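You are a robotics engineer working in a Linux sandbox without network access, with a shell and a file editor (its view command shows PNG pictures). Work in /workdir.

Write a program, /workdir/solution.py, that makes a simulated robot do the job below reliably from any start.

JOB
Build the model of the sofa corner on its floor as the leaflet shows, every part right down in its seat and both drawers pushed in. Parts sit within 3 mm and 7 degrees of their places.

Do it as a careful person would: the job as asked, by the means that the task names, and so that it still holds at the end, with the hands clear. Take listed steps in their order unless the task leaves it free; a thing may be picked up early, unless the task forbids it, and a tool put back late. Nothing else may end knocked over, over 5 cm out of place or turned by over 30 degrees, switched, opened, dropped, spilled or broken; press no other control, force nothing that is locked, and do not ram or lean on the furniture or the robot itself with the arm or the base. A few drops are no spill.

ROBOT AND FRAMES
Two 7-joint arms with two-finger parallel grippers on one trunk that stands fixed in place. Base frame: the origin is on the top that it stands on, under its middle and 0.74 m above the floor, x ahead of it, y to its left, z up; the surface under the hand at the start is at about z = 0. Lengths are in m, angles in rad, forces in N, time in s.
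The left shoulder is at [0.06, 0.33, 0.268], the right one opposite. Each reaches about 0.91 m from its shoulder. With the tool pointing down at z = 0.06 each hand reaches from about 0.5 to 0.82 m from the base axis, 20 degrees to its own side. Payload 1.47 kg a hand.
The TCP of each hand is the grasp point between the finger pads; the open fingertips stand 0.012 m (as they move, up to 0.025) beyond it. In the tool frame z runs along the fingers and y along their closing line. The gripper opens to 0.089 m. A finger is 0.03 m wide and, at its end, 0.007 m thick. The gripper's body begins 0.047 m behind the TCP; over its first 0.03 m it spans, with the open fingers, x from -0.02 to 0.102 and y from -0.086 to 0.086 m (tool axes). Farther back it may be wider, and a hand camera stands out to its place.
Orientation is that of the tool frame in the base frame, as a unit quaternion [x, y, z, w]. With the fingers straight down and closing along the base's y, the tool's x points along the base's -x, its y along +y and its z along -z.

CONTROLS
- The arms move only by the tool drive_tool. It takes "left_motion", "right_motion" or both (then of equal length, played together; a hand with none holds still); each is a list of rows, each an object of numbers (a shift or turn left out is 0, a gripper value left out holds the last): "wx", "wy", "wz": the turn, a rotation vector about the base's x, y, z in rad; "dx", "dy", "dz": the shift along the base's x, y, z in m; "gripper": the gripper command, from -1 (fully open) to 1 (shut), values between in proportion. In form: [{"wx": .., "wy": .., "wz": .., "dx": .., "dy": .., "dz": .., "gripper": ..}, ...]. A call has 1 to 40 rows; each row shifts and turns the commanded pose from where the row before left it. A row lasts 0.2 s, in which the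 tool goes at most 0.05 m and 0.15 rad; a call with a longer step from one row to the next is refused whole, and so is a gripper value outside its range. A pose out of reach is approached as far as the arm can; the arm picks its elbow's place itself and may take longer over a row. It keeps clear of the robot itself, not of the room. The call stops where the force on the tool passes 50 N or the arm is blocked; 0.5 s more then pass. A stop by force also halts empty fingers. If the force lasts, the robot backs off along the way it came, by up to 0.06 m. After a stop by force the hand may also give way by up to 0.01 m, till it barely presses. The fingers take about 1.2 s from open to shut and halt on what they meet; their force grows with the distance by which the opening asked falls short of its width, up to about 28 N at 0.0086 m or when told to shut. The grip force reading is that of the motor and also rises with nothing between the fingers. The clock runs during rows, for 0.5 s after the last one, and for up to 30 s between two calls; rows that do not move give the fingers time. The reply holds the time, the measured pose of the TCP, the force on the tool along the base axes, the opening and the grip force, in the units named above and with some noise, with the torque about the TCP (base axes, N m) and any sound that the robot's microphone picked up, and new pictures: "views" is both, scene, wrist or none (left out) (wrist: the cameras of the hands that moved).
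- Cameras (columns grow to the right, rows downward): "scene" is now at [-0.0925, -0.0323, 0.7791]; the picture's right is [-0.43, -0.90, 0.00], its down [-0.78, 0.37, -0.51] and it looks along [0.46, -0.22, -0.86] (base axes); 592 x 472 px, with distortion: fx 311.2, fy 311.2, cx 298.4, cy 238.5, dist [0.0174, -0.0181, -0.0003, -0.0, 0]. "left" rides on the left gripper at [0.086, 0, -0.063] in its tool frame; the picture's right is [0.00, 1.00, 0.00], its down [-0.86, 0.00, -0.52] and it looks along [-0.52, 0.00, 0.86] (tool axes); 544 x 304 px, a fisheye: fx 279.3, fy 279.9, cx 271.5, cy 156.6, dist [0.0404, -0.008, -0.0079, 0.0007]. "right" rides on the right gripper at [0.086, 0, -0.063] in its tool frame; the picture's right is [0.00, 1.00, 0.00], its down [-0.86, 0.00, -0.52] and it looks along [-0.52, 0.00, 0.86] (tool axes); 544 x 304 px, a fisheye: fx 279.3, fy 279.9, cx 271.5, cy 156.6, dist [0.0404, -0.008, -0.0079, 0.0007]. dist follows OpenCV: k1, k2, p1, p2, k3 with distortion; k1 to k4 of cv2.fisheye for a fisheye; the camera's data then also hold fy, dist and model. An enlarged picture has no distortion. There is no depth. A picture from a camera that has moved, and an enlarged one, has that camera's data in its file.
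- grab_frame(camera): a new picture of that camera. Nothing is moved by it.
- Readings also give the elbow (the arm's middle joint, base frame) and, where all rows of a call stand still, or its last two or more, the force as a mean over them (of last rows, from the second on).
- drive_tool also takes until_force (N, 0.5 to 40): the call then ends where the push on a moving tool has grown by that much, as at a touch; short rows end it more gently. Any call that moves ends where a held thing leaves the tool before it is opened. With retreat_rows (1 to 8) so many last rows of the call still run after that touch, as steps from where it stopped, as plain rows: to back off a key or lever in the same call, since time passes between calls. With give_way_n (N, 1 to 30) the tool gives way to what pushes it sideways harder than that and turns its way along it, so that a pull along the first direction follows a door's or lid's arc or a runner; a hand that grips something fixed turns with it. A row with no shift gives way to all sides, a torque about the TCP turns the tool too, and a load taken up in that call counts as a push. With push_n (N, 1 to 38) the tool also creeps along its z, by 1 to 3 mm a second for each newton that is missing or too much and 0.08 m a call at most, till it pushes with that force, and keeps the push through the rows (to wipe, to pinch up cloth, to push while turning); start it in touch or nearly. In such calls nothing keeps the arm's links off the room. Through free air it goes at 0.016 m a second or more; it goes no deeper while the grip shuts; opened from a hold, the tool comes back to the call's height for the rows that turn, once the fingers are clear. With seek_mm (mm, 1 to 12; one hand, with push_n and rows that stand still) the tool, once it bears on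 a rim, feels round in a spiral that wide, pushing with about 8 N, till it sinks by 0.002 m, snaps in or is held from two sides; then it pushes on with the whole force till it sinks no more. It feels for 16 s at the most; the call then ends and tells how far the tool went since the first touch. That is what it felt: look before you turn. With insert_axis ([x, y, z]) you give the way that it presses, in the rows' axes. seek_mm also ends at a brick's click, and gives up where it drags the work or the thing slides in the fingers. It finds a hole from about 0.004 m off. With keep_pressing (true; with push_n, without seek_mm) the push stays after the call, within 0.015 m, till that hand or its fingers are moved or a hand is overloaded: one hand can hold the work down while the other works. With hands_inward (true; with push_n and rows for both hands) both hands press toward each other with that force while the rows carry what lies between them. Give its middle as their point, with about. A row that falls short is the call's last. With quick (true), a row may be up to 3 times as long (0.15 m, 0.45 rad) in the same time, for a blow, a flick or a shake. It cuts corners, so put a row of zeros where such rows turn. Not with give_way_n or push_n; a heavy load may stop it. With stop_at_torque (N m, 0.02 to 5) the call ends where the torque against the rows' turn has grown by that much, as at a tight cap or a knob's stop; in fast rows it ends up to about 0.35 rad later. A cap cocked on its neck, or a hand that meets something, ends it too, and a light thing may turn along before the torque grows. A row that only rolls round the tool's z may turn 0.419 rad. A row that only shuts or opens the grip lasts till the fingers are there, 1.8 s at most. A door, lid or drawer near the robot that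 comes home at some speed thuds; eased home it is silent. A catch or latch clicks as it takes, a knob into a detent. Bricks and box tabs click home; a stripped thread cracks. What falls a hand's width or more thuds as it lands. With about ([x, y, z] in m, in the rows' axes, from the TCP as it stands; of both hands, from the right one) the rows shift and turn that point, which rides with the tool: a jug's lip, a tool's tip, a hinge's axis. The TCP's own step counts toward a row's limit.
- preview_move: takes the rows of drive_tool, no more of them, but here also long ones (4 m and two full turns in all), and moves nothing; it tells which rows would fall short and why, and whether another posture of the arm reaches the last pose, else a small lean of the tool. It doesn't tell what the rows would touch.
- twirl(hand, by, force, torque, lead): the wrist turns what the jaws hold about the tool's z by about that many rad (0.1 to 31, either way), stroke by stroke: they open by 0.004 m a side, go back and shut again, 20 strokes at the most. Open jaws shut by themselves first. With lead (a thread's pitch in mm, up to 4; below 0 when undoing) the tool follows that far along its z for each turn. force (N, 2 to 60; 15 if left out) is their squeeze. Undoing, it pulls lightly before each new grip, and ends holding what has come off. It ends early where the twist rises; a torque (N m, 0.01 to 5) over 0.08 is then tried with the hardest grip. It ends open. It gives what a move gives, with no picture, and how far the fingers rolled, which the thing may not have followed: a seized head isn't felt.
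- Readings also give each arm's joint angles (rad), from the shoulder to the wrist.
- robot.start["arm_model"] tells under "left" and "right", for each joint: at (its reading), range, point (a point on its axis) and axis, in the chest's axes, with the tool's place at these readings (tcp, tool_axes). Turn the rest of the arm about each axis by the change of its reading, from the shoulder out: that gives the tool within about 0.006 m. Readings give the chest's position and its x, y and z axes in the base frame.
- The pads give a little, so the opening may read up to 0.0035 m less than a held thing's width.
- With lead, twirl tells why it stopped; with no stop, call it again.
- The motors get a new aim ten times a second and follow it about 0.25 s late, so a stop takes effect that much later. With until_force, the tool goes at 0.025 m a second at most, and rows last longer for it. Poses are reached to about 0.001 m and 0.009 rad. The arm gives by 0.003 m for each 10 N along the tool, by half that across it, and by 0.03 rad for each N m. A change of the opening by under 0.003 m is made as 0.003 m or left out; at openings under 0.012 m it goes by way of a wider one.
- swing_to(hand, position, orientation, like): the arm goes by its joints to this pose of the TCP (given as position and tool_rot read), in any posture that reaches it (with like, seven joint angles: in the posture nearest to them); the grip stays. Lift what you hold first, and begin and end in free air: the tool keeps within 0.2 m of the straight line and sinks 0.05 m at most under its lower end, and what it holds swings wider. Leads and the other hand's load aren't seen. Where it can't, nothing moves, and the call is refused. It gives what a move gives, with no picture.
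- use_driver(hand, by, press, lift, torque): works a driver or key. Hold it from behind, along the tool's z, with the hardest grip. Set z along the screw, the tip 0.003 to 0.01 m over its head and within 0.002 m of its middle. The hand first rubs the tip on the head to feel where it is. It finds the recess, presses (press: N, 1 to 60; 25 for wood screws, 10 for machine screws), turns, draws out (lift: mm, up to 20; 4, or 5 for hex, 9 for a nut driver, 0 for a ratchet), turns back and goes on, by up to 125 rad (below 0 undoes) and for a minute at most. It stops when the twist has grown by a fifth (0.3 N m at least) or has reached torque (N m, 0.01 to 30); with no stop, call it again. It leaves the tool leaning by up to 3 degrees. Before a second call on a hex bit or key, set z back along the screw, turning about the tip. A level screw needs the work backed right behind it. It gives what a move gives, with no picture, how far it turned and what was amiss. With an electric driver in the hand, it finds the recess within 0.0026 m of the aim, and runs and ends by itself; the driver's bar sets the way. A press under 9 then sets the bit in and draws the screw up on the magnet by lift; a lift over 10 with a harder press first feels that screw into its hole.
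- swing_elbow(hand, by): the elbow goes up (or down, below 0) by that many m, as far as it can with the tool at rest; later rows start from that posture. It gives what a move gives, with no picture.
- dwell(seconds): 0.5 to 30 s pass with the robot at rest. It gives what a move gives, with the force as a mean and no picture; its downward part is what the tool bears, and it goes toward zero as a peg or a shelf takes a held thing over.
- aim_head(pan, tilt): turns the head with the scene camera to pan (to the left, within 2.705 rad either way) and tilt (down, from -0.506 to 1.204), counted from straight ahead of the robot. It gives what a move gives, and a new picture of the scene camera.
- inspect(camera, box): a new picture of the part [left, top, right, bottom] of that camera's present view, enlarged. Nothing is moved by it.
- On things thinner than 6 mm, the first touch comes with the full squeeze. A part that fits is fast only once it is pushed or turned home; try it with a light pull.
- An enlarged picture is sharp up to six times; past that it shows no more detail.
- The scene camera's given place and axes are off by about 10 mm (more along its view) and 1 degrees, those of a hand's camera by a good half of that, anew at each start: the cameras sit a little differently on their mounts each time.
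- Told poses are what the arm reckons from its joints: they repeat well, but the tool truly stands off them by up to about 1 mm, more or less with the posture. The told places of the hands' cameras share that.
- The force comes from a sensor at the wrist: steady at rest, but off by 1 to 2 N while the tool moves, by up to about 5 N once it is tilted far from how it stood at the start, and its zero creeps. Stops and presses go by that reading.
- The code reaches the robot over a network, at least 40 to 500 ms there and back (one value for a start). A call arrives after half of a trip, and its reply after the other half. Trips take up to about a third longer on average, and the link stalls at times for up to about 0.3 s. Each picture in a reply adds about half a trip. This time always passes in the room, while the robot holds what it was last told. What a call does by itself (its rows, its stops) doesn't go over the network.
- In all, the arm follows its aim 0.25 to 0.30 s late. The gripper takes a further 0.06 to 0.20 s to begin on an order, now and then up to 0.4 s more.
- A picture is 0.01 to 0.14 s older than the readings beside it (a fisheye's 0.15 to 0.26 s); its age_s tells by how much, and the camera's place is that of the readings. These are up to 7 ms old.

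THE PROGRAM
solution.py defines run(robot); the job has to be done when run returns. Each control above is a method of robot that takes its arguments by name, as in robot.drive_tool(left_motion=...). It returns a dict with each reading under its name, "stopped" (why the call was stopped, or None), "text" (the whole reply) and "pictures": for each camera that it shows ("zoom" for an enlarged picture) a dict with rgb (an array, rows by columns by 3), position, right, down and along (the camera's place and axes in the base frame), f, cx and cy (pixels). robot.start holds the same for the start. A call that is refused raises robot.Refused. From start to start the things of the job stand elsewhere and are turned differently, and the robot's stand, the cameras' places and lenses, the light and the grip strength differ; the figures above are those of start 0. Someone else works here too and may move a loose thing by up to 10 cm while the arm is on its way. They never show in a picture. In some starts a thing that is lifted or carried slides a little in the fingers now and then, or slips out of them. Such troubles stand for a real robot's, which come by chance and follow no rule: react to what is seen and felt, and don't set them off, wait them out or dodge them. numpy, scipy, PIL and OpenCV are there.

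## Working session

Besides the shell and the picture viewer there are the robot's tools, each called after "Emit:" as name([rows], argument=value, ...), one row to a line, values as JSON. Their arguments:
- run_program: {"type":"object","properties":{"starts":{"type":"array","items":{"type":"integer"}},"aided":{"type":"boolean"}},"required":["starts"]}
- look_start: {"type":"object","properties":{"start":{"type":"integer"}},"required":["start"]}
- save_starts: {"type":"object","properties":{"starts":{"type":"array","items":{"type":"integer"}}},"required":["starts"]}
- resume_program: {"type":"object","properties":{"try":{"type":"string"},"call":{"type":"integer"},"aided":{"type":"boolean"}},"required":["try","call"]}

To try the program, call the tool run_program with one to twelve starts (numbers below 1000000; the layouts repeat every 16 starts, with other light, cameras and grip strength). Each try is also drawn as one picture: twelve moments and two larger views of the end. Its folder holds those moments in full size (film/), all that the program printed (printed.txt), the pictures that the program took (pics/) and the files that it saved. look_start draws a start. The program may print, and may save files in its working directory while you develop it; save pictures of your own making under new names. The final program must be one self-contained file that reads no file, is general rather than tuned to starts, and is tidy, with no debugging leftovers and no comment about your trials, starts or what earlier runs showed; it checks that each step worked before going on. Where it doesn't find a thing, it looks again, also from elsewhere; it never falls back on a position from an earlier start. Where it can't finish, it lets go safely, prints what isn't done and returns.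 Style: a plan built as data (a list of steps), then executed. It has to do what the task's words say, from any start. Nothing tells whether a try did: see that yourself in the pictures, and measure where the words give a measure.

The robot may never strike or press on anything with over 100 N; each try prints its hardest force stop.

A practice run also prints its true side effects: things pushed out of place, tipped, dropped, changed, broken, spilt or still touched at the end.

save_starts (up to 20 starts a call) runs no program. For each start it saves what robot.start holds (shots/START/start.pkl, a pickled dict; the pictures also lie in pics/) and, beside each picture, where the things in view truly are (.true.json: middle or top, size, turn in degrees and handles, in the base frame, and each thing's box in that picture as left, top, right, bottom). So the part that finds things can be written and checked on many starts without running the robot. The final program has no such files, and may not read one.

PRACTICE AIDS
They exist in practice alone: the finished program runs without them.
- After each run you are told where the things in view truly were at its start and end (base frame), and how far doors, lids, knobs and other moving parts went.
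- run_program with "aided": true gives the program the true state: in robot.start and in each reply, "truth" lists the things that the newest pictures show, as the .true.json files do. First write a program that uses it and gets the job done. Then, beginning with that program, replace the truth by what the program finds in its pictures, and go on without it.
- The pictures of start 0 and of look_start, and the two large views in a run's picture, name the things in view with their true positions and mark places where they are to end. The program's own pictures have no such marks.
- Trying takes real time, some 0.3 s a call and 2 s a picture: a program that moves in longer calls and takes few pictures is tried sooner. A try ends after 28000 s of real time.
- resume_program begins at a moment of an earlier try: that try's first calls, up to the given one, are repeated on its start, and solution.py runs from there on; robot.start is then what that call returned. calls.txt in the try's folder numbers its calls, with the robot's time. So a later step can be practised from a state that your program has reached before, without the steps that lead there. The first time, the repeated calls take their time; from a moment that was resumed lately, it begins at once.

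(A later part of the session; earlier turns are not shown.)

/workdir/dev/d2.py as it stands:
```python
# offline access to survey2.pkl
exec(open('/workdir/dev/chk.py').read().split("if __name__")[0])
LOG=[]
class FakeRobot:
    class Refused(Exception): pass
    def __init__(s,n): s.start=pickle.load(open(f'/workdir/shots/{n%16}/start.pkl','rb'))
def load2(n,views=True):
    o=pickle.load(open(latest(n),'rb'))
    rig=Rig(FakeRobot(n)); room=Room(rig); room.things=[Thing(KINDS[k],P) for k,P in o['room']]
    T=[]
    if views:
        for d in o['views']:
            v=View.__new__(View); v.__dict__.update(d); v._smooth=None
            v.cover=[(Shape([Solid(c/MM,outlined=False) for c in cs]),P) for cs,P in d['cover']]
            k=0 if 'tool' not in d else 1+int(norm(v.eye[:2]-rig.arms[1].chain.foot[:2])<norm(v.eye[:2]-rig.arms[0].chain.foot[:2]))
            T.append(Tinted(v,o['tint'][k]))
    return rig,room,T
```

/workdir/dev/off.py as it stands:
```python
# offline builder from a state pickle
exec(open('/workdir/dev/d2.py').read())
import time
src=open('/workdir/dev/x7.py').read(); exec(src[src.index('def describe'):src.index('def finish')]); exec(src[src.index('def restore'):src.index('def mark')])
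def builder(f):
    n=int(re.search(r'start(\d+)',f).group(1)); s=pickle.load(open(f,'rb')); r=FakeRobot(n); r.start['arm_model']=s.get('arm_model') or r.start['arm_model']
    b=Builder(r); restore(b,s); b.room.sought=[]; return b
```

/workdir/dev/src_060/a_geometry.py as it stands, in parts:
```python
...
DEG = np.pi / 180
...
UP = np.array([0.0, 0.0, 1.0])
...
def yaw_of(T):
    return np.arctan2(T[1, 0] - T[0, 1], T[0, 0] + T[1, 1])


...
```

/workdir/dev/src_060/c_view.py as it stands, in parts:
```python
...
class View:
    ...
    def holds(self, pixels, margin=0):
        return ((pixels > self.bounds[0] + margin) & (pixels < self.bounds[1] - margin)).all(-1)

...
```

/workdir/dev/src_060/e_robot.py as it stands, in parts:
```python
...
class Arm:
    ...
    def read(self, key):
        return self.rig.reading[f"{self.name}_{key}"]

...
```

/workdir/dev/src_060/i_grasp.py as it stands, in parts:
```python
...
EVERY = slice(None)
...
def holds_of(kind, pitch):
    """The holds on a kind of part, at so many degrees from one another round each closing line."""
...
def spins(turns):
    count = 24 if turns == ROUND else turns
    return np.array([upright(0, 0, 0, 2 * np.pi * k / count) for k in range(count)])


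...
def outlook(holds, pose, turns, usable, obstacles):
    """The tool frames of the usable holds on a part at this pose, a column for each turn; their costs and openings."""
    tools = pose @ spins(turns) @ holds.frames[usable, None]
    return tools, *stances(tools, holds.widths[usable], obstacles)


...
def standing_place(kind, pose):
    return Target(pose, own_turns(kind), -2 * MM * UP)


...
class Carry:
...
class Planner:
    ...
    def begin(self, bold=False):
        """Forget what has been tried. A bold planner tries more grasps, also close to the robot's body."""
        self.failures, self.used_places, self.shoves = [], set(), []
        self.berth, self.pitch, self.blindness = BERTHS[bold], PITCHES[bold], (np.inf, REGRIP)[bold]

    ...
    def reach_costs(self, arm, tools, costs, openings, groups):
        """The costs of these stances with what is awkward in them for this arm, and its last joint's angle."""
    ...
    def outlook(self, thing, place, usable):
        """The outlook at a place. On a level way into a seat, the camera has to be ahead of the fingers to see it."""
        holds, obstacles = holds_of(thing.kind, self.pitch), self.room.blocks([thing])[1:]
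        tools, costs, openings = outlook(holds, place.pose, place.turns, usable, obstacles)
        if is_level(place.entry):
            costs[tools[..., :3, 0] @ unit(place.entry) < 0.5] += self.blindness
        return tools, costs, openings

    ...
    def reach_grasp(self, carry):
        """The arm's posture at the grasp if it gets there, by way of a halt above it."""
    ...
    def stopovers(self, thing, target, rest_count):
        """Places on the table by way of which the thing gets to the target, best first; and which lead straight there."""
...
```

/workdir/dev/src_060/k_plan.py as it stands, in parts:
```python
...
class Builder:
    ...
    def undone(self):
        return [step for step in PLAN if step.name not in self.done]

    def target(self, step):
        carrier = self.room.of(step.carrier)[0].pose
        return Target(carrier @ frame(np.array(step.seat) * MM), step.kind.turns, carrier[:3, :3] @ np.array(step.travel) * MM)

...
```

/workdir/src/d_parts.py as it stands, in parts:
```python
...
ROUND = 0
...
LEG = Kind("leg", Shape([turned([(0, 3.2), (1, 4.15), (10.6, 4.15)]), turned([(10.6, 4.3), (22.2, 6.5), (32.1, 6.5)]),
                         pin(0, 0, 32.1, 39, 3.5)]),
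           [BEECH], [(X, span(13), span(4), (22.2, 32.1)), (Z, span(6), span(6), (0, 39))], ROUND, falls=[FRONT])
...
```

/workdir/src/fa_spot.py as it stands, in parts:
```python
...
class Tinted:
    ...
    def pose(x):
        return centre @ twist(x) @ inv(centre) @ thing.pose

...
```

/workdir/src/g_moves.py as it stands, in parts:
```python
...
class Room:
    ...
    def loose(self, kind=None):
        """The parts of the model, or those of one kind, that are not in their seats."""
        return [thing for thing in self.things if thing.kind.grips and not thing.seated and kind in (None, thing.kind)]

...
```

Emit:
run_program(starts=[86,87,88,89,91,92])

```text
start 86: the program ran to its end; ended at 1737 s after 1025 calls; force stops 0; side effects: none; picture: runs/062_start86/film.png
truly, at the start (base frame, m): model sofa leg middle [0.27, 0.158, 0.02], turned 45.0 degrees; model sofa leg middle [0.145, -0.235, 0.02], turned -125.0 degrees; model sofa leg middle [0.138, 0.037, 0.02], turned -139.0 degrees; model sofa leg middle [0.355, 0.197, 0.02], turned 74.0 degrees; model sofa base middle [0.31, 0.043, 0.012], turned -85.0 degrees; model seat pad middle [0.561, 0.126, 0.007], turned -34.0 degrees; model armrest middle [0.233, 0.24, 0.016], turned 50.0 degrees; model seat pad middle [0.505, 0.038, 0.007], turned -162.0 degrees; model armrest middle [0.321, 0.209, 0.016], turned -2.0 degrees; model sofa back middle [0.408, 0.074, 0.025], turned -104.0 degrees; model table trestle middle [0.13, -0.41, 0.025], turned -76.0 degrees; model table trestle middle [0.225, -0.524, 0.025], turned -85.0 degrees; model table top middle [0.355, -0.512, 0.005], turned -113.0 degrees; model lamp stand middle [0.115, -0.524, 0.056], turned -11.0 degrees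; model lampshade middle [0.159, -0.694, 0.014], turned 142.0 degrees; model sideboard middle [0.271, -0.658, 0.039], turned -80.0 degrees
truly, at the end (base frame, m): model sofa leg middle [0.323, -0.286, 0.039], turned 19.0 degrees; model sofa leg middle [0.357, -0.154, 0.039], turned -108.0 degrees; model sofa leg middle [0.358, -0.286, 0.039], turned 146.0 degrees; model sofa leg middle [0.324, -0.153, 0.039], turned 74.0 degrees; model sofa base middle [0.34, -0.22, 0.064], turned -90.0 degrees; model seat pad middle [0.333, -0.253, 0.075], turned -90.0 degrees; model armrest middle [0.333, -0.145, 0.084], turned 90.0 degrees; model seat pad middle [0.332, -0.187, 0.075], turned 90.0 degrees; model armrest middle [0.332, -0.295, 0.084], turned 90.0 degrees; model sofa back middle [0.362, -0.22, 0.093], turned -90.0 degrees; model table trestle middle [0.246, -0.252, 0.045], turned 90.0 degrees; model table trestle middle [0.246, -0.187, 0.045], turned -90.0 degrees; model table top middle [0.246, -0.219, 0.067], turned -90.0 degrees; model lamp stand middle [0.362, -0.1, 0.076], turned 124.0 degrees; model lampshade middle [0.362, -0.1, 0.134], turned -153.0 degrees; model sideboard middle [0.367, -0.372, 0.059], turned -90.0 degrees
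left 5 [0.27 0.5  0.2  0.47 0.26]
right 5 [0.35 0.63 0.32 0.1  0.12]
DROP front right leg lift tilt 28
front right leg: the leg slipped out of the fingers.
DROP sofa base lift tilt 15
sofa base: the base slipped out of the fingers.
left seat pad: the pad has been moved.
DROP left armrest across 11 tilt 37
left armrest: the armrest slipped out of the fingers.
DROP lamp stand lift tilt 15
lamp stand: the lamp stand slipped out of the fingers.
DROP lampshade across 19 tilt 28
lampshade: the lampshade slipped out of the fingers.
DROP left drawer lift tilt 30
left drawer: the drawer slipped out of the fingers.
1207 s
The model is built.

start 87: the program ran to its end; ended at 3477 s after 1874 calls; force stops 0; side effects: none; picture: runs/062_start87/film.png
truly, at the start (base frame, m): model sofa leg middle [0.132, 0.116, 0.02], turned -154.0 degrees; model sofa leg middle [0.066, 0.191, 0.02], turned -37.0 degrees; model sofa leg middle [0.361, 0.408, 0.02], turned 96.0 degrees; model sofa leg middle [0.291, 0.448, 0.02], turned -87.0 degrees; model sofa base middle [0.312, 0.247, 0.012], turned -105.0 degrees; model seat pad middle [0.472, 0.45, 0.007], turned -102.0 degrees; model armrest middle [0.23, 0.389, 0.016], turned 135.0 degrees; model seat pad middle [0.464, 0.115, 0.007], turned 88.0 degrees; model armrest middle [0.361, 0.475, 0.016], turned 30.0 degrees; model sofa back middle [0.541, 0.295, 0.025], turned -142.0 degrees; model table trestle middle [0.128, -0.142, 0.025], turned -92.0 degrees; model table trestle middle [0.185, -0.335, 0.025], turned -69.0 degrees; model table top middle [0.307, -0.302, 0.005], turned -83.0 degrees; model lamp stand middle [0.1, -0.427, 0.056], turned -54.0 degrees; model lampshade middle [0.254, -0.481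, 0.014], turned -132.0 degrees; model sideboard middle [0.394, -0.325, 0.039], turned -100.0 degrees
truly, at the end (base frame, m): model sofa leg middle [0.358, -0.085, 0.04], turned 143.0 degrees; model sofa leg middle [0.357, 0.046, 0.04], turned 8.0 degrees; model sofa leg middle [0.323, 0.046, 0.04], turned 65.0 degrees; model sofa leg middle [0.531, 0.139, 0.006], turned 171.0 degrees; model sofa base middle [0.312, 0.247, 0.012], turned -105.0 degrees; model seat pad middle [0.472, 0.45, 0.007], turned -102.0 degrees; model armrest middle [0.23, 0.389, 0.016], turned 135.0 degrees; model seat pad middle [0.46, 0.33, 0.007], turned 90.0 degrees; model armrest middle [0.361, 0.475, 0.016], turned 30.0 degrees; model sofa back middle [0.541, 0.295, 0.025], turned -142.0 degrees; model table trestle middle [0.246, 0.012, 0.045], turned -90.0 degrees; model table trestle middle [0.246, -0.051, 0.045], turned 90.0 degrees; model table top middle [0.247, -0.02, 0.067], turned -90.0 degrees; model lamp stand middle [0.362, 0.101, 0.076], turned 141.0 degrees; model lampshade middle [0.362, 0.101, 0.134], turned -130.0 degrees; model sideboard middle [0.366, -0.172, 0.059], turned -90.0 degrees
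left 5 [0.19 0.23 0.39 0.19 0.3 ]
right 6 [0.31 0.33 0.19 0.3  0.19 0.4 ]
DROP rear right leg across 25 tilt 33
rear right leg: the leg slipped out of the fingers.
DROP front right leg lift tilt 32
front right leg: the pad slipped out of the fingers.
front right leg: the pad may have toppled.
front right leg: the leg can't be taken as it was seen.
front right leg: the leg can't be taken as it was seen.
front right leg: the leg can't be taken as it was seen.
front right leg: the leg is not where it was seen.
front right leg: the leg can't be taken as it was seen.
front right leg: the leg can't be taken as it was seen.
front right leg: the leg is not where it was seen.
front right leg: the leg is not where it was seen.
front right leg: the leg can't be taken as it was seen.
front right leg: the leg is not where it was seen.
GAVE UP front right leg the front right leg could not be put in its seat
DROP left trestle lift tilt 33
left trestle: the trestle slipped out of the fingers.
left trestle: the trestle is not clearly seen in its seat.
DROP right trestle lift tilt 36
right trestle: the trestle slipped out of the fingers.
DROP lampshade lift tilt 39
lampshade: the lampshade slipped out of the fingers.
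DROP sideboard lift tilt 38
sideboard: the sideboard slipped out of the fingers.
2504 s
The model is built.

start 88: the program ran to its end; ended at 2995 s after 1435 calls; force stops 0; side effects: none; picture: runs/062_start88/film.png
truly, at the start (base frame, m): model sofa leg middle [0.17, 0.207, 0.02], turned 166.0 degrees; model sofa leg middle [0.496, -0.056, 0.02], turned 74.0 degrees; model sofa leg middle [0.165, -0.001, 0.02], turned 58.0 degrees; model sofa leg middle [0.336, -0.034, 0.02], turned 161.0 degrees; model sofa base middle [0.32, 0.089, 0.012], turned 66.0 degrees; model seat pad middle [0.459, 0.136, 0.007], turned 94.0 degrees; model armrest middle [0.159, 0.116, 0.016], turned -22.0 degrees; model seat pad middle [0.477, -0.152, 0.007], turned 1.0 degrees; model armrest middle [0.456, 0.219, 0.016], turned 19.0 degrees; model sofa back middle [0.567, 0.027, 0.025], turned -74.0 degrees; model table trestle middle [0.235, -0.47, 0.025], turned -77.0 degrees; model table trestle middle [0.159, -0.467, 0.025], turned -54.0 degrees; model table top middle [0.38, -0.538, 0.005], turned -90.0 degrees; model lamp stand middle [0.292, -0.567, 0.056], turned -53.0 degrees; model lampshade middle [0.214, -0.618, 0.014], turned 13.0 degrees; model sideboard middle [0.114, -0.592, 0.039], turned -100.0 degrees
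truly, at the end (base frame, m): model sofa leg middle [0.323, -0.153, 0.039], turned 164.0 degrees; model sofa leg middle [0.324, -0.286, 0.039], turned 90.0 degrees; model sofa leg middle [0.358, -0.153, 0.039], turned 13.0 degrees; model sofa leg middle [0.358, -0.285, 0.039], turned 134.0 degrees; model sofa base middle [0.341, -0.219, 0.064], turned -90.0 degrees; model seat pad middle [0.334, -0.186, 0.075], turned 90.0 degrees; model armrest middle [0.333, -0.144, 0.084], turned -90.0 degrees; model seat pad middle [0.334, -0.252, 0.075], turned -90.0 degrees; model armrest middle [0.334, -0.294, 0.084], turned -90.0 degrees; model sofa back middle [0.363, -0.219, 0.093], turned -90.0 degrees; model table trestle middle [0.246, -0.252, 0.045], turned 90.0 degrees; model table trestle middle [0.246, -0.188, 0.045], turned 90.0 degrees; model table top middle [0.246, -0.22, 0.067], turned -90.0 degrees; model lamp stand middle [0.362, -0.099, 0.076], turned 37.0 degrees; model lampshade middle [0.362, -0.099, 0.134], turned 110.0 degrees; model sideboard middle [0.366, -0.372, 0.059], turned -90.0 degrees
left 5 [0.29 0.28 0.15 0.15 0.22]
right 5 [0.74 0.35 0.48 0.28 0.45]
DROP rear left leg lift tilt 14
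rear left leg: the leg slipped out of the fingers.
DROP rear right leg lift tilt 36
rear right leg: the leg slipped out of the fingers.
DROP front right leg across 20 tilt 18
front right leg: the leg slipped out of the fingers.
left seat pad: the pad has been moved.
DROP left seat pad lift tilt 35
left seat pad: the pad slipped out of the fingers.
sofa back: the back is not clearly seen in its seat.
DROP left armrest lift tilt 9
left armrest: the armrest slipped out of the fingers.
DROP left trestle lift tilt 10
left trestle: the trestle slipped out of the fingers.
DROP right trestle across 19 tilt 19
right trestle: the trestle slipped out of the fingers.
DROP right drawer across 24 tilt 24
right drawer: the drawer slipped out of the fingers.
1675 s
The model is built.

start 89: the program ran to its end; ended at 1776 s after 878 calls; force stops 0; side effects: none; picture: runs/062_start89/film.png
truly, at the start (base frame, m): model sofa leg middle [0.329, 0.267, 0.02], turned 59.0 degrees; model sofa leg middle [0.42, 0.169, 0.02], turned -47.0 degrees; model sofa leg middle [0.562, -0.009, 0.02], turned 165.0 degrees; model sofa base middle [0.308, 0.044, 0.012], turned -94.0 degrees; model seat pad middle [0.391, 0.004, 0.007], turned -101.0 degrees; model armrest middle [0.561, 0.049, 0.016], turned -137.0 degrees; model seat pad middle [0.438, 0.246, 0.007], turned -152.0 degrees; model armrest middle [0.392, 0.089, 0.016], turned 70.0 degrees; model sofa back middle [0.469, 0.037, 0.025], turned -89.0 degrees; model table trestle middle [0.279, -0.457, 0.025], turned -95.0 degrees; model table trestle middle [0.259, -0.531, 0.025], turned -80.0 degrees; model table top middle [0.072, -0.54, 0.005], turned -60.0 degrees; model lamp stand middle [0.245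, -0.687, 0.056], turned 173.0 degrees; model lampshade middle [0.213, -0.583, 0.014], turned -74.0 degrees; model sideboard middle [0.39, -0.513, 0.039], turned -90.0 degrees; model drawer middle [0.571, -0.602, 0.01], turned 32.0 degrees
truly, at the end (base frame, m): model sofa leg middle [0.323, -0.154, 0.039], turned 29.0 degrees; model sofa leg middle [0.324, -0.286, 0.039], turned -92.0 degrees; model sofa leg middle [0.358, -0.286, 0.039], turned -164.0 degrees; model sofa base middle [0.341, -0.219, 0.064], turned -90.0 degrees; model seat pad middle [0.333, -0.187, 0.075], turned -90.0 degrees; model armrest middle [0.333, -0.294, 0.084], turned -90.0 degrees; model seat pad middle [0.333, -0.252, 0.075], turned -90.0 degrees; model armrest middle [0.333, -0.144, 0.084], turned 90.0 degrees; model sofa back middle [0.363, -0.22, 0.093], turned -90.0 degrees; model table trestle middle [0.247, -0.252, 0.045], turned 90.0 degrees; model table trestle middle [0.246, -0.188, 0.045], turned 90.0 degrees; model table top middle [0.247, -0.22, 0.067], turned 90.0 degrees; model lamp stand middle [0.363, -0.1, 0.076], turned -98.0 degrees; model lampshade middle [0.363, -0.1, 0.134], turned 26.0 degrees; model sideboard middle [0.367, -0.372, 0.059], turned -90.0 degrees; model drawer middle [0.359, -0.348, 0.076], turned -90.0 degrees
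left 5 [0.34 0.33 0.11 0.18 0.62]
right 5 [0.36 0.19 0.35 0.19 0.18]
DROP sofa base lift tilt 21
sofa base: the base slipped out of the fingers.
sofa base: the base has been moved.
DROP left trestle lift tilt 16
left trestle: the trestle slipped out of the fingers.
lamp stand: the lamp stand is not clearly seen in its seat.
DROP lampshade lift tilt 16
lampshade: the lampshade slipped out of the fingers.
1106 s
The model is built.

start 91: the program ran to its end; ended at 7645 s after 4109 calls; force stops 0; side effects: none; picture: runs/062_start91/film.png
truly, at the start (base frame, m): model sofa leg middle [0.149, 0.073, 0.02], turned -95.0 degrees; model sofa leg middle [0.399, 0.268, 0.02], turned -59.0 degrees; model sofa leg middle [0.089, -0.163, 0.02], turned 75.0 degrees; model sofa leg middle [0.135, -0.174, 0.02], turned 61.0 degrees; model sofa base middle [0.301, 0.052, 0.012], turned -89.0 degrees; model seat pad middle [0.393, 0.106, 0.007], turned 15.0 degrees; model armrest middle [0.605, 0.047, 0.016], turned 159.0 degrees; model seat pad middle [0.471, -0.25, 0.007], turned -85.0 degrees; model armrest middle [0.473, 0.085, 0.016], turned 88.0 degrees; model sofa back middle [0.487, -0.057, 0.025], turned -86.0 degrees; model table trestle middle [0.257, -0.489, 0.025], turned -95.0 degrees; model table trestle middle [0.106, -0.436, 0.025], turned -68.0 degrees; model table top middle [0.373, -0.521, 0.005], turned -73.0 degrees; model lamp stand middle [0.263, -0.711, 0.056], turned 64.0 degrees; model lampshade middle [0.48, -0.397, 0.014], turned -74.0 degrees; model sideboard middle [0.099, -0.567, 0.039], turned 165.0 degrees
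truly, at the end (base frame, m): model sofa leg middle [0.323, -0.154, 0.039], turned -65.0 degrees; model sofa leg middle [0.324, -0.286, 0.039], turned -90.0 degrees; model sofa base middle [0.34, -0.22, 0.064], turned -90.0 degrees; model seat pad middle [0.333, -0.187, 0.075], turned -89.0 degrees; model armrest middle [0.332, -0.145, 0.084], turned -90.0 degrees; model seat pad middle [0.332, -0.253, 0.075], turned -90.0 degrees; model armrest middle [0.332, -0.296, 0.084], turned -90.0 degrees; model sofa back middle [0.361, -0.221, 0.093], turned -90.0 degrees; model table trestle middle [0.246, -0.188, 0.045], turned -90.0 degrees; model table trestle middle [0.246, -0.252, 0.045], turned -90.0 degrees; model table top middle [0.245, -0.219, 0.067], turned 90.0 degrees; model lamp stand middle [0.361, -0.099, 0.076], turned 162.0 degrees; model lampshade middle [0.362, -0.099, 0.134], turned -13.0 degrees; model sideboard middle [0.366, -0.372, 0.059], turned 91.0 degrees; model drawer middle [0.354, -0.62, 0.01], turned -151.0 degrees; model drawer middle [0.232, -0.874, 0.01], turned 20.0 degrees
left 5 [0.38 0.18 0.21 0.15 0.4 ]
right 5 [0.1  0.22 0.17 0.16 0.05]
DROP rear left leg across 27 tilt 15
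rear left leg: the leg slipped out of the fingers.
DROP sofa base lift tilt 29
sofa base: the base slipped out of the fingers.
left seat pad: the pad is not where it was seen.
DROP left seat pad lift tilt 14
left seat pad: the pad slipped out of the fingers.
DROP right seat pad lift tilt 27
right seat pad: the pad slipped out of the fingers.
DROP sofa back lift tilt 39
sofa back: the back slipped out of the fingers.
DROP left armrest lift tilt 30
left armrest: the armrest slipped out of the fingers.
DROP right armrest across 11 tilt 11
right armrest: the armrest slipped out of the fingers.
left trestle: the trestle is not clearly seen in its seat.
DROP right trestle lift tilt 7
right trestle: the trestle slipped out of the fingers.
DROP lamp stand across 28 tilt 31
lamp stand: the lamp stand slipped out of the fingers.
lamp stand: the lamp stand can't be taken as it was seen.
lamp stand: the lamp stand is not clearly seen in its seat.
DROP sideboard lift tilt 28
sideboard: the sideboard slipped out of the fingers.
vase: the vase doesn't go into its seat.
vase: the vase doesn't go into its seat.
vase: the vase doesn't go into its seat.
vase: the vase doesn't go into its seat.
vase: the vase doesn't go into its seat.
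vase: the vase doesn't go into its seat.
vase: the sideboard doesn't look as it did.
vase: the sideboard doesn't look as it did.
vase: the sideboard doesn't look as it did.
vase: the sideboard doesn't look as it did.
vase: the sideboard doesn't look as it did.
vase: the sideboard doesn't look as it did.
vase: the sideboard doesn't look as it did.
GAVE UP vase the vase could not be put in its seat
left drawer: the drawer doesn't go into the sideboard.
left drawer: the drawer doesn't go into the sideboard.
GAVE UP left drawer the left drawer could not be put in its seat
right drawer: the drawer doesn't go into the sideboard.
right drawer: the drawer doesn't go into the sideboard.
GAVE UP right drawer the right drawer could not be put in its seat
4594 s
The model is built.

start 92: the program ran to its end; ended at 4543 s after 2399 calls; force stops 0; side effects: none; picture: runs/062_start92/film.png
truly, at the start (base frame, m): model sofa leg middle [0.091, 0.124, 0.02], turned -144.0 degrees; model sofa leg middle [0.249, 0.25, 0.02], turned 66.0 degrees; model sofa leg middle [0.205, 0.425, 0.02], turned 124.0 degrees; model sofa leg middle [0.423, 0.26, 0.02], turned -93.0 degrees; model sofa base middle [0.3, 0.295, 0.012], turned -90.0 degrees; model seat pad middle [0.492, 0.049, 0.007], turned 80.0 degrees; model armrest middle [0.47, 0.519, 0.016], turned 81.0 degrees; model seat pad middle [0.435, 0.411, 0.007], turned 84.0 degrees; model armrest middle [0.37, 0.291, 0.016], turned 144.0 degrees; model sofa back middle [0.564, 0.327, 0.025], turned -87.0 degrees; model table trestle middle [0.339, -0.204, 0.025], turned -87.0 degrees; model table trestle middle [0.227, -0.272, 0.025], turned -67.0 degrees; model table top middle [0.554, -0.483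, 0.005], turned 85.0 degrees; model lamp stand middle [0.157, -0.271, 0.056], turned 123.0 degrees; model lampshade middle [0.387, -0.545, 0.014], turned 26.0 degrees; model sideboard middle [0.126, -0.119, 0.039], turned -135.0 degrees
truly, at the end (base frame, m): model sofa leg middle [0.357, 0.096, 0.04], turned 130.0 degrees; model sofa leg middle [0.249, 0.273, 0.006], turned 168.0 degrees; model sofa leg middle [0.357, -0.035, 0.04], turned -105.0 degrees; model sofa leg middle [0.323, 0.096, 0.04], turned -123.0 degrees; model sofa base middle [0.099, 0.15, 0.012], turned 0.0 degrees; model seat pad middle [0.492, 0.049, 0.007], turned 80.0 degrees; model armrest middle [0.47, 0.519, 0.016], turned 81.0 degrees; model seat pad middle [0.435, 0.411, 0.007], turned 84.0 degrees; model armrest middle [0.37, 0.291, 0.016], turned 144.0 degrees; model sofa back middle [0.564, 0.327, 0.025], turned -87.0 degrees; model table trestle middle [0.246, -0.001, 0.045], turned -90.0 degrees; model table trestle middle [0.246, 0.063, 0.045], turned -90.0 degrees; model table top middle [0.246, 0.031, 0.067], turned 90.0 degrees; model lamp stand middle [0.361, 0.151, 0.076], turned 48.0 degrees; model lampshade middle [0.361, 0.152, 0.134], turned 117.0 degrees; model sideboard middle [0.366, -0.121, 0.059], turned -90.0 degrees
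right 6 [0.33 0.49 0.55 0.44 0.46 0.68]
left 5 [0.4  0.1  0.27 0.29 0.22]
DROP rear right leg across 26 tilt 30
rear right leg: the leg slipped out of the fingers.
DROP front right leg lift tilt 32
front right leg: the leg slipped out of the fingers.
front right leg: the leg can't be taken as it was seen.
front right leg: the leg needs another grasp.
front right leg: the leg can't be taken as it was seen.
front right leg: the leg can't be taken as it was seen.
front right leg: the leg can't be taken as it was seen.
front right leg: the leg is not where it was seen.
front right leg: the leg can't be taken as it was seen.
front right leg: the leg is not where it was seen.
GAVE UP front right leg the front right leg could not be put in its seat
DROP left trestle lift tilt 14
left trestle: the trestle slipped out of the fingers.
DROP table top across 25 tilt 9
table top: the table top slipped out of the fingers.
rear right leg: it needs a closer look.
DROP sideboard lift tilt 24
sideboard: the sideboard slipped out of the fingers.
sideboard: the sideboard could not be reached without a touch.
DROP vase across 21 tilt 20
vase: the vase slipped out of the fingers.
vase: the vase is not where it was seen.
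DROP left drawer across 11 tilt 34
left drawer: the drawer slipped out of the fingers.
DROP right drawer lift tilt 21
right drawer: the drawer slipped out of the fingers.
3146 s
The model is built.
```

```bash
cd /workdir; grep -v "^review" runs/062_start92/log.txt | awk '/DROP leg lift/{p=1} p{print} /GAVEUP/{if(p)exit}' | cut -c1-190 | head -110
```

```text
DROP leg lift tilt 32
slip 42.40 None [259.2  260.13 123.05]
TROUBLE the leg slipped out of the fingers
== front right leg t 695.20 647
found leg [249.93 234.88   6.16] [-0.    0.99  0.11] -21.36 ([0.33, 0.37, 0.27, 0.39, 0.32], 0.82)
== front right leg t 805.10 759
== front right leg t 899.90 795
set down R base from [299. 295.  12.] w58 t-0/-0 m5/9 h[0, 0, 4] so14 to [100. 150.   0.] [0. 0. 1.]
faint leg [250. 235.   6.] [0.11]
look base [ 1.23 -0.53  0.  ] -0.24 0.86 1.00
grip 58.00 57.80 [0.03 0.   0.18 0.03 0.33 0.73] 0.68 0.98 0.58
held base [-0.03 -0.06  0.07  0.61  0.66 -0.09] 0.99
set down [-0.5   0.63 -0.26 -0.63 -0.72 -0.64]
== front right leg t 948.00 838
None None to None None
TROUBLE the leg can't be taken as it was seen
== front right leg t 948.00 858
found leg [249.97 234.95   6.16] [-0.    0.99  0.11] -21.42 ([0.32, 0.36, 0.43], 0.91)
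== front right leg t 999.70 897
== front right leg t 1082.90 932
shove R leg from [250. 235.   6.] w0 t-20/-20 m0/0 h[19, -3, 45] so0 to [272.05 327.99   4.01] [-0.    0.99  0.11]
== front right leg t 1132.00 1023
preview right hand would fall short: row 1 (row 1: the arm would meet the other arm; short by 0.064 m and 0.0 rad; no clear posture reaches the last pose from here; it does with the tool tur
preview right hand would fall short: row 1 (row 1: the arm is stretched; short by 0.107 m and 0.0 rad; no clear posture reaches the last pose from here; it does with the tool turned by [0.50
preview right hand would fall short: row 1 (row 1: the arm is stretched; short by 0.012 m and 0.0 rad; no clear posture reaches the last pose from here; it does with the tool turned by [0.17
found leg [253.84 269.7    6.16] [-0.    0.99  0.11] -12.55 ([0.38, 0.43, 0.32, 0.48, 0.46], 0.73)
== front right leg t 1279.30 1164
set down L leg from [254. 270.   6.] w39 t-6/-6 m9/9 h[1, 12, 20] so14 to [460.   289.38   4.01] [-0.99 -0.    0.11]
look leg [-4.27  3.    0.  ] -5.60 0.98 1.00
TROUBLE the leg needs another grasp
== front right leg t 1321.60 1231
None None to None None
TROUBLE the leg can't be taken as it was seen
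== front right leg t 1321.60 1288
found leg [248.5  272.85   6.16] [-0.    0.99  0.11] -18.33 ([0.32, 0.4, 0.32, 0.43, 0.46], 0.8)
== front right leg t 1459.10 1389
== front right leg t 1553.70 1415
None None to None None
TROUBLE the leg can't be taken as it was seen
== front right leg t 1553.70 1471
preview right hand would fall short: row 1 (row 1: the arm is stretched; short by 0.012 m and 0.0 rad; no clear posture reaches the last pose from here; it does with the tool turned by [0.26
found leg [248.44 273.26   6.16] [-0.    0.99  0.11] -18.00 ([0.31, 0.41, 0.37], 0.94)
== front right leg t 1628.60 1496
== front right leg t 1703.00 1516
None None to None None
TROUBLE the leg can't be taken as it was seen
== front right leg t 1703.00 1568
preview right hand would fall short: row 1 (row 1: the arm is stretched; short by 0.015 m and 0.0 rad; no clear posture reaches the last pose from here; it does with the tool turned by [0.26
found leg [252.66 270.77   6.16] [-0.    0.99  0.11] 172.76 ([0.24, 0.42, 0.34], 0.68)
== front right leg t 1779.60 1592
== front right leg t 1853.70 1613
set down L leg from [253. 271.   6.] w39 t-6/-6 m9/9 h[1, -12, 20] so14 to [460.   289.38   4.01] [-0.99 -0.    0.11]
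look leg [-2.25  1.35  0.  ] -1.17 0.38 0.71
TROUBLE the leg is not where it was seen
== front right leg t 1899.20 1665
found leg [248.56 273.23   6.16] [-0.    0.99  0.11] -18.59 ([0.38, 0.33, 0.32, 0.46, 0.45], 0.77)
== front right leg t 2003.80 1752
== front right leg t 2098.80 1775
None None to None None
TROUBLE the leg can't be taken as it was seen
== front right leg t 2098.80 1817
preview right hand would fall short: row 1 (row 1: the arm is stretched; short by 0.017 m and 0.0 rad; no clear posture reaches the last pose from here; it does with the tool turned by [0.26
found leg [252.54 272.22   6.16] [-0.    0.99  0.11] 170.89 ([0.26, 0.35, 0.42], 0.62)
== front right leg t 2175.40 1840
== front right leg t 2250.40 1860
set down L leg from [253. 272.   6.] w39 t-6/-6 m9/9 h[1, -12, 20] so14 to [460.   289.38   4.01] [-0.99 -0.    0.11]
look leg [0.31 8.87 0.  ] 1.20 0.35 1.00
TROUBLE the leg is not where it was seen
GAVEUP front right leg the front right leg could not be put in its seat
```

```bash
cd /workdir && grep -v "^review" runs/062_start87/log.txt | awk '/DROP leg lift/{p=1} p{print} /GAVEUP/{if(p)exit}' | cut -c1-190 | head -110
```

```text
(no output)
```

```bash
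cd /workdir && grep -v -E "^review (leg|pad|arm|back|base|tres|table|lamp)" runs/062_start91/log.txt | awk '/DROP sideboard/{p=1} p{print}' | cut -c1-190 | head -75
```

```text
DROP sideboard lift tilt 28
slip 69.50 None [  91.4  -548.    105.34]
TROUBLE the sideboard slipped out of the fingers
== sideboard t 2729.80 1828
found sideboard [  71.01 -470.06   20.  ] [0. 1. 0.] 156.75 ([0.61, 0.72, 0.77], 0.97)
== sideboard t 2782.60 1853
doubt sideboard 0.64 -179.98 True
set down R sideboard from [  71. -469.   20.] w77 t-45/45 m6/6 h[9, 16, 39] so14 to [460.  218.7  50. ] [1. 0. 0.]
look sideboard [-0.02  0.21  0.  ] -0.19 0.91 1.00
grip 78.00 77.40 [-0.02 -0.5   0.27  1.8  -1.68 -2.15] 0.06 0.98 1.00
held sideboard [-0.01 -0.01 -0.03 -0.05 -0.43 -1.07] 0.98
set down [ 0.33 -0.67 -0.06  0.41 -3.29  1.79]
== sideboard t 2877.50 1906
seat R sideboard from [460. 180.  50.] w40 t-60/30 m9/9 h[13, 0, 62] so22 to [ 366.05 -372.2    20.  ] [0. 0. 1.]
look sideboard [0.5  0.66 0.  ] -0.01 0.80 1.00
grip 39.90 40.00 [-0.81  0.05 -0.16 -0.29  0.2  -0.23] 0.06 0.68 0.74
held sideboard [ 0.15 -0.06 -0.01 -0.2   2.82  0.8 ] 0.65 [0.31 1.39] 0.64 [-0.61  8.81] 0.79
floor [-0.53 -0.28 -0.15 -0.08  0.06 -0.47] [0.21 0.23 0.49] 0.97 0.14
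insert False short -1.58 off [ 0.76  0.07 -1.58  1.41  5.96  2.8 ] [ 2.1 -0.4  0.8]
floor [-0.3  -0.28 -0.04 -0.1  -0.02 -0.28] [0.17 0.21 0.48] 0.97 0.16
after [-0.42  0.22 -1.1  -1.65 -0.36 -0.45] 0.84 1.00
== vase t 2911.50 1918
seat R vase from [ 186. -699.   18.] w19 t-0/-0 m9/9 h[0, 0, 14] so19 to [ 366.05 -398.2    90.4 ] [0. 0. 1.]
look vase [ 0.85 -0.07  0.  ] 0.00 0.81 1.00
grip 18.90 19.00 [-0.45 -0.01  0.13 -4.54 -2.67 -0.09] 0.06 0.94 0.76
held vase [ 0.03 -0.08  0.1   0.   -1.02  0.02] 0.96
floor [-0.21 -0.04 -0.12 -0.05  0.11 -0.3 ] [0.28 0.31 0.56] 0.91 0.25
carrier [ 0.21  0.76  0.04 -0.13 -0.06 -1.71] [0.25 0.26 0.3 ] 0.76 0.61
insert True short 7.39 off [ 1.06 -0.35  7.39  1.22 -2.9   1.25] [ 1.6 -0.3  0.5]
held vase [ 0.04 -0.    0.1   0.05 -1.56  0.01] 0.94
floor [-0.29 -0.08 -0.08 -0.08  0.1   0.17] [0.28 0.32 0.57] 0.90 0.25
carrier [-0.1   0.73 -0.2  -0.22 -0.1  -0.16] [0.36 0.29 0.34] 0.89 0.52
insert True short 7.58 off [-0.44  0.23  7.58  1.73 -1.52 -0.77] [1.6 0.  0.4]
held vase [-0.02 -0.01  0.05  0.09 -1.66  0.01] 0.94
floor [-0.13 -0.13 -0.1  -0.05  0.12  0.15] [0.28 0.32 0.56] 0.90 0.25
carrier [ 0.16  0.8  -0.01 -0.19 -0.12 -0.57] [0.25 0.26 0.29] 0.77 0.61
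insert True short 7.37 off [ 1.87 -0.54  7.37 -3.18  4.87 -0.35] [ 1.7 -0.1  0.9]
held vase [-0.04  0.02  0.02  0.04 -1.7   0.01] 0.97
floor [-0.14 -0.05 -0.11 -0.08  0.12 -0.23] [0.28 0.32 0.57] 0.90 0.25
carrier [ 0.33  0.88  0.05 -0.19 -0.04 -0.35] [0.24 0.26 0.3 ] 0.79 0.60
insert True short 7.21 off [-1.57  0.52  7.21  2.38 -0.27  1.79] [ 1.4 -0.2  1. ]
held vase [-0.06 -0.    0.    0.12 -1.43  0.01] 0.96
floor [-0.07 -0.16 -0.09 -0.04  0.08 -0.06] [0.28 0.31 0.57] 0.91 0.23
carrier [ 0.3   0.94  0.02 -0.21 -0.07  0.27] [0.24 0.25 0.29] 0.78 0.62
insert True short 7.19 off [-0.69 -0.94  7.19 -3.8  -4.07  0.96] [1.4 0.  1. ]
held vase [-0.02  0.01  0.04  0.08 -1.48  0.01] 0.94
floor [-0.28 -0.05 -0.13 -0.08  0.1  -0.26] [0.28 0.31 0.58] 0.90 0.26
carrier [ 0.31  0.9  -0.12 -0.24 -0.07  0.86] [0.38 0.29 0.36] 0.71 0.54
insert True short 7.44 off [0.65 0.86 7.44 3.37 2.45 0.6 ] [ 1.8 -0.3  0.4]
held vase [-0.02 -0.01  0.04  0.1  -1.83  0.01] 0.96
floor [-0.37 -0.14 -0.08 -0.07 -0.   -0.64] [0.28 0.32 0.58] 0.89 0.21
carrier [ 0.31  1.01 -0.06 -0.27 -0.16  1.11] [0.24 0.26 0.29] 0.78 0.60
TROUBLE the vase doesn't go into its seat
== vase t 2962.70 1942
held vase [-0.11  0.05 -0.04  0.27 -4.7   0.06] 0.97
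set down [-0.74  0.34 -0.6  -4.55 -2.31 -3.71]
review sideboard 0.66/0.20 0.97/0.19 0.85/0.62 0.57/0.85 0.72/0.61 0.84/0.62 [ 0.13  0.33 -1.17]
== vase t 3042.40 1970
doubt vase 0.60 -0.00 False
seat R vase from [ 186. -700.   18.] w19 t-0/-0 m9/9 h[0, 0, 14] so19 to [ 366.05 -398.2    90.4 ] [0. 0. 1.]
look vase [-0.23  0.24  0.  ] -0.00 0.83 1.00
grip 18.90 19.00 [-0.13  0.03  0.12  0.49 -0.96  0.01] 0.06 0.97 0.76
held vase [ 0.05 -0.03  0.07 -0.2   0.32 -0.02] 0.92
floor [-0.02 -0.02 -0.12  0.18  0.15 -0.56] [0.22 0.35 0.48] 0.68 0.17
carrier [-0.24  0.52 -0.18 -0.16  0.08 -1.25] [0.2  0.22 0.37] 0.81 0.62
insert True short 7.64 off [ 0.85  0.16  7.64 -4.36  0.86  0.7 ] [ 1.5 -0.3  0.5]
held vase [ 0.01 -0.03  0.02  0.01  0.59 -0.01] 0.93
floor [-0.32 -0.14 -0.16  0.13  0.17 -0.56] [0.22 0.33 0.47] 0.73 0.16
carrier [-0.26  0.73 -0.2  -0.17  0.12 -0.73] [0.2  0.23 0.37] 0.82 0.62
insert True short 7.69 off [ 0.13 -0.23  7.69  3.4   3.44  0.21] [ 1.4 -0.2  0.8]
held vase [ 0.02  0.    0.03 -0.    0.41 -0.02] 0.93
floor [-0.64 -0.01 -0.13  0.14  0.11 -0.56] [0.21 0.33 0.48] 0.71 0.16
carrier [-0.25  0.64 -0.21 -0.17  0.14 -0.32] [0.19 0.22 0.36] 0.82 0.62
insert True short 7.62 off [ 0.28  1.06  7.62 -2.9  -1.74 -0.21] [ 1.5 -0.3  0.5]
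held vase [-0.02  0.   -0.01  0.08  0.4  -0.02] 0.93
```

```bash
cd /workdir && grep -v "^review" runs/062_start87/log.txt | awk '/== rear right leg/{p=1} p{print} /GAVEUP/{if(p)exit}' | grep -v -E "^(floor|held|grip|insert)" | cut -c1-170 | head -120
```

```text
== rear right leg t 261.10 331
seat L leg from [292. 448.  20.] w13 t-0/-0 m9/9 h[0, 0, 18] so22 to [357.24 -86.11  20.  ] [0. 0. 1.]
look leg [-1.01  0.12  0.  ] 0.00 0.94 1.00
DROP leg across 25 tilt 33
slip 43.70 None [423.49  89.34  89.83]
TROUBLE the leg slipped out of the fingers
== rear right leg t 296.60 352
found leg [532.11 138.67   6.16] [-0.    0.99  0.11] -5.36 ([0.37, 0.33, 0.37], 0.92)
== rear right leg t 332.80 384
== rear right leg t 408.30 404
seat R leg from [132. 116.  20.] w13 t-0/-0 m9/9 h[0, 0, 18] so22 to [357.24 -86.11  20.  ] [0. 0. 1.]
look leg [-0.01 -0.11  0.  ] 0.00 0.91 1.00
after [ 0.1   0.64 -0.26 -2.56 -0.03  0.  ] 0.95 0.75
== front left leg t 447.80 422
seat L leg from [361. 408.  19.] w13 t-0/-0 m9/9 h[0, 0, 18] so22 to [323.64  45.99  20.  ] [0. 0. 1.]
look leg [-0.14 -0.08  0.  ] -0.00 0.93 1.00
after [-0.22  0.51 -0.31 -3.66 -2.37  0.  ] 0.96 0.75
== front right leg t 488.30 448
set down L pad from [465. 115.   7.] w64 t-0/-0 m9/9 h[0, 0, 3] so14 to [400. 210.   0.] [0. 0. 1.]
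faint leg [532. 139.   6.] [0.25]
look pad [-0.57  0.4   0.  ] 0.06 0.99 1.00
DROP pad lift tilt 32
slip 88.80 None [459.96 122.85 108.75]
TROUBLE the pad slipped out of the fingers
== front right leg t 540.90 530
found pad [460.55 126.99   6.95] [0. 0. 1.] 78.31 ([0.87, 0.87, 0.86], 0.98)
== front right leg t 577.30 556
== front right leg t 645.50 578
set down L pad from [461. 127.   7.] w64 t-0/-0 m9/9 h[0, 4, 3] so14 to [460. 330.   0.] [0. 0. 1.]
look pad [-0.78  0.45  0.  ] 0.38 0.99 1.00
set down [ 0.2  -0.4   0.22 -0.56  2.79 -6.5 ]
TROUBLE the pad may have toppled
== front right leg t 698.10 638
neighbour back 0.97 1.00
neighbour pad 0.91 1.00
found pad [460.2  329.92   6.95] [0. 0. 1.] 89.85 ([0.87, 0.86, 0.87], 0.98)
== front right leg t 732.20 663
None None to None None
TROUBLE the leg can't be taken as it was seen
== front right leg t 732.20 697
found leg [531.98 138.84   6.16] [-0.    0.99  0.11] -4.41 ([0.52, 0.3, 0.42], 0.91)
== front right leg t 786.40 739
None None to None None
TROUBLE the leg can't be taken as it was seen
== front right leg t 786.40 810
found leg [531.93 138.81   6.16] [-0.    0.99  0.11] -4.62 ([0.55, 0.43, 0.3, 0.2, 0.36], 0.91)
== front right leg t 919.40 913
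None None to None None
TROUBLE the leg can't be taken as it was seen
== front right leg t 919.40 994
found leg [370.55  54.78  49.5 ] [0. 0. 1.] 0.00 ([0.35], 0.83)
== front right leg t 979.00 1026
seat L leg from [371.  55.  50.] w13 t-0/-0 m9/9 h[0, -10, 20] so22 to [323.24 -86.01  20.  ] [0. 0. 1.]
look leg [4.58 6.58 0.  ] -0.00 0.23 1.00
TROUBLE the leg is not where it was seen
== front right leg t 1009.30 1047
found leg [532.25 139.41   6.16] [-0.    0.99  0.11] -4.55 ([0.15, 0.36, 0.0, 0.38, 0.32], 0.9)
== front right leg t 1141.20 1172
== front right leg t 1237.70 1196
None None to None None
TROUBLE the leg can't be taken as it was seen
== front right leg t 1237.70 1272
found leg [529.79 138.69   6.16] [-0.    0.99  0.11] 177.90 ([0.41, 0.46, 0.33, 0.29, 0.38], 0.61)
== front right leg t 1375.20 1359
None None to None None
TROUBLE the leg can't be taken as it was seen
== front right leg t 1375.20 1420
found leg [370.28  53.73  49.5 ] [0. 0. 1.] -0.00 ([0.35], 0.85)
== front right leg t 1433.80 1457
seat L leg from [370.  54.  49.] w13 t-0/-0 m9/9 h[0, 0, 24] so22 to [323.24 -86.01  20.  ] [0. 0. 1.]
look leg [-5.46 -3.43  0.  ] -0.00 0.39 1.00
TROUBLE the leg is not where it was seen
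== front right leg t 1471.80 1479
found leg [247.04 368.05   6.16] [-0.    0.99  0.11] -17.46 ([0.45], 0.71)
== front right leg t 1505.40 1499
== front right leg t 1576.20 1519
set down L leg from [247. 368.   6.] w13 t-11/-11 m3/9 h[0, -2, 41] so14 to [400.   190.62   4.01] [-0.    0.99  0.11]
look leg [-3.94  7.15  0.  ] -9.38 0.26 0.70
TROUBLE the leg is not where it was seen
== front right leg t 1616.50 1592
neighbour armrest 0.94 1.00
found leg [530.11 139.77   6.16] [-0.    0.99  0.11] 178.11 ([0.27, 0.35, 0.43, 0.3, 0.35], 0.72)
== front right leg t 1731.70 1671
None None to None None
TROUBLE the leg can't be taken as it was seen
== front right leg t 1731.70 1728
found leg [366.52 -75.68  49.5 ] [0. 0. 1.] -0.00 ([0.34], 0.65)
== front right leg t 1789.80 1757
seat L leg from [367. -76.  49.] w13 t-0/-0 m9/9 h[0, 0, 24] so22 to [323.24 -86.01  20.  ] [0. 0. 1.]
look leg [-4.45 -2.28  0.  ] 0.00 0.32 1.00
TROUBLE the leg is not where it was seen
GAVEUP front right leg the front right leg could not be put in its seat
```

```bash
cd /workdir && cat > dev/ab7.py <<'EOF'
import re,sys
exec(open('/workdir/dev/off.py').read())
b=builder(sys.argv[1]); P=b.planner
for t in b.room.things: print(t.kind.name,(t.middle*1e3).round(),t.pose[2,:3].round(2),round(yaw_of(t.pose)/DEG),t.seated)
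t=b.room.loose(LEG)[0]; target=b.target(b.undone[0])
print('axis',t.pose[:3,2].round(2),'feet',[a.chain.foot for a in b.rig.arms])
for bold in (False,True):
    P.begin(bold); holds=holds_of(LEG,P.pitch)
    tools,costs,openings=P.outlook(t,standing_place(LEG,t.pose),EVERY)
    print('bold',bold,'stances',{round(w*1e3):int(np.isfinite(costs[holds.widths==w]).sum()) for w in np.unique(holds.widths)})
    for arm in b.mover.working_arms:
        c,_=P.reach_costs(arm,tools,costs,openings,holds.groups); ok=np.isfinite(c)
        print(arm.name,{round(w*1e3):int(ok[holds.widths==w].sum()) for w in np.unique(holds.widths)},c.min())
        idx=np.argwhere(ok); seen=set(); n=0
        for r,j in idx[np.argsort(c[ok])]:
            if (holds.groups[r],j) in seen: continue
            seen.add((holds.groups[r],j))
            carry=Carry(arm,t,holds.widths[r],spins(ROUND)[j],holds.frames[r],openings[r,j],0.0,t.pose,UP*0.02,0.02)
            print('   ',round(c[r,j],2),round(holds.widths[r]*1e3),tools[r,j,:3,2].round(2),tools[r,j,:3,0].round(2),P.reach_grasp(carry) is not None); n+=1
            if n>7: break
    t0=time.time(); S=P.stopovers(t,target,len(LEG.rests)); print('stopovers',[((p.pose[:3,3]*1e3).round().tolist(),p.pose[:3,2].round(1).tolist(),d) for p,d in S[:8]],time.time()-t0)
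EOF
python dev/ab7.py runs/062_start92/state_1553.7.pkl
```

```text
floor [310.   0.  15.] [0. 0. 1.] -90 False
leaflet [619. -18. 131.] [0. 0. 1.] -90 False
window [ 467. -325.   76.] [0. 0. 1.] 90 False
window rack [ 467. -325.    8.] [0. 0. 1.] 90 False
base [100. 150.  12.] [0. 0. 1.] 0 False
back [564. 327.  25.] [0. 0. 1.] -86 False
sideboard [ 125. -119.   39.] [0. 0. 1.] -136 False
leg rack [219. 295.   8.] [0. 0. 1.] 90 False
table top [ 554. -482.    4.] [0. 0. 1.] 85 False
pad [492.  49.   7.] [0. 0. 1.] 80 False
pad [434. 411.   7.] [0. 0. 1.] 85 False
armrest [470. 520.  16.] [0. 0. 1.] 82 False
armrest [370. 291.  16.] [0. 0. 1.] 143 False
drawer [ 589. -304.   10.] [0. 0. 1.] 21 False
drawer [ 323. -276.   10.] [0. 0. 1.] -153 False
lamp stand [ 157. -271.   56.] [0. 0. 1.] 0 False
vase [ 268. -491.   18.] [0. 0. 1.] 0 False
lampshade [ 387. -544.   14.] [0. 0. 1.] 0 False
trestle [ 339. -204.   25.] [0. 0. 1.] 93 False
trestle [ 226. -272.   25.] [0. 0. 1.] 112 False
leg [356.  96.  39.] [0. 0. 1.] -30 True
leg [322.  96.  39.] [0. 0. 1.] -120 True
leg [357. -36.  39.] [0. 0. 1.] -135 True
leg [248. 273.   6.] [-0.    0.99  0.11] -18 False
axis [-0.31 -0.94  0.11] feet [array([0.06, 0.33, 0.  ]), array([ 0.06, -0.33,  0.  ])]
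bold False stances {13: 0, 39: 0}
left {13: 0, 39: 0} inf
right {13: 0, 39: 0} inf
stopovers [] 15.836511611938477
bold True stances {13: 0, 39: 0}
left {13: 0, 39: 0} inf
right {13: 0, 39: 0} inf
stopovers [] 39.83548283576965
```

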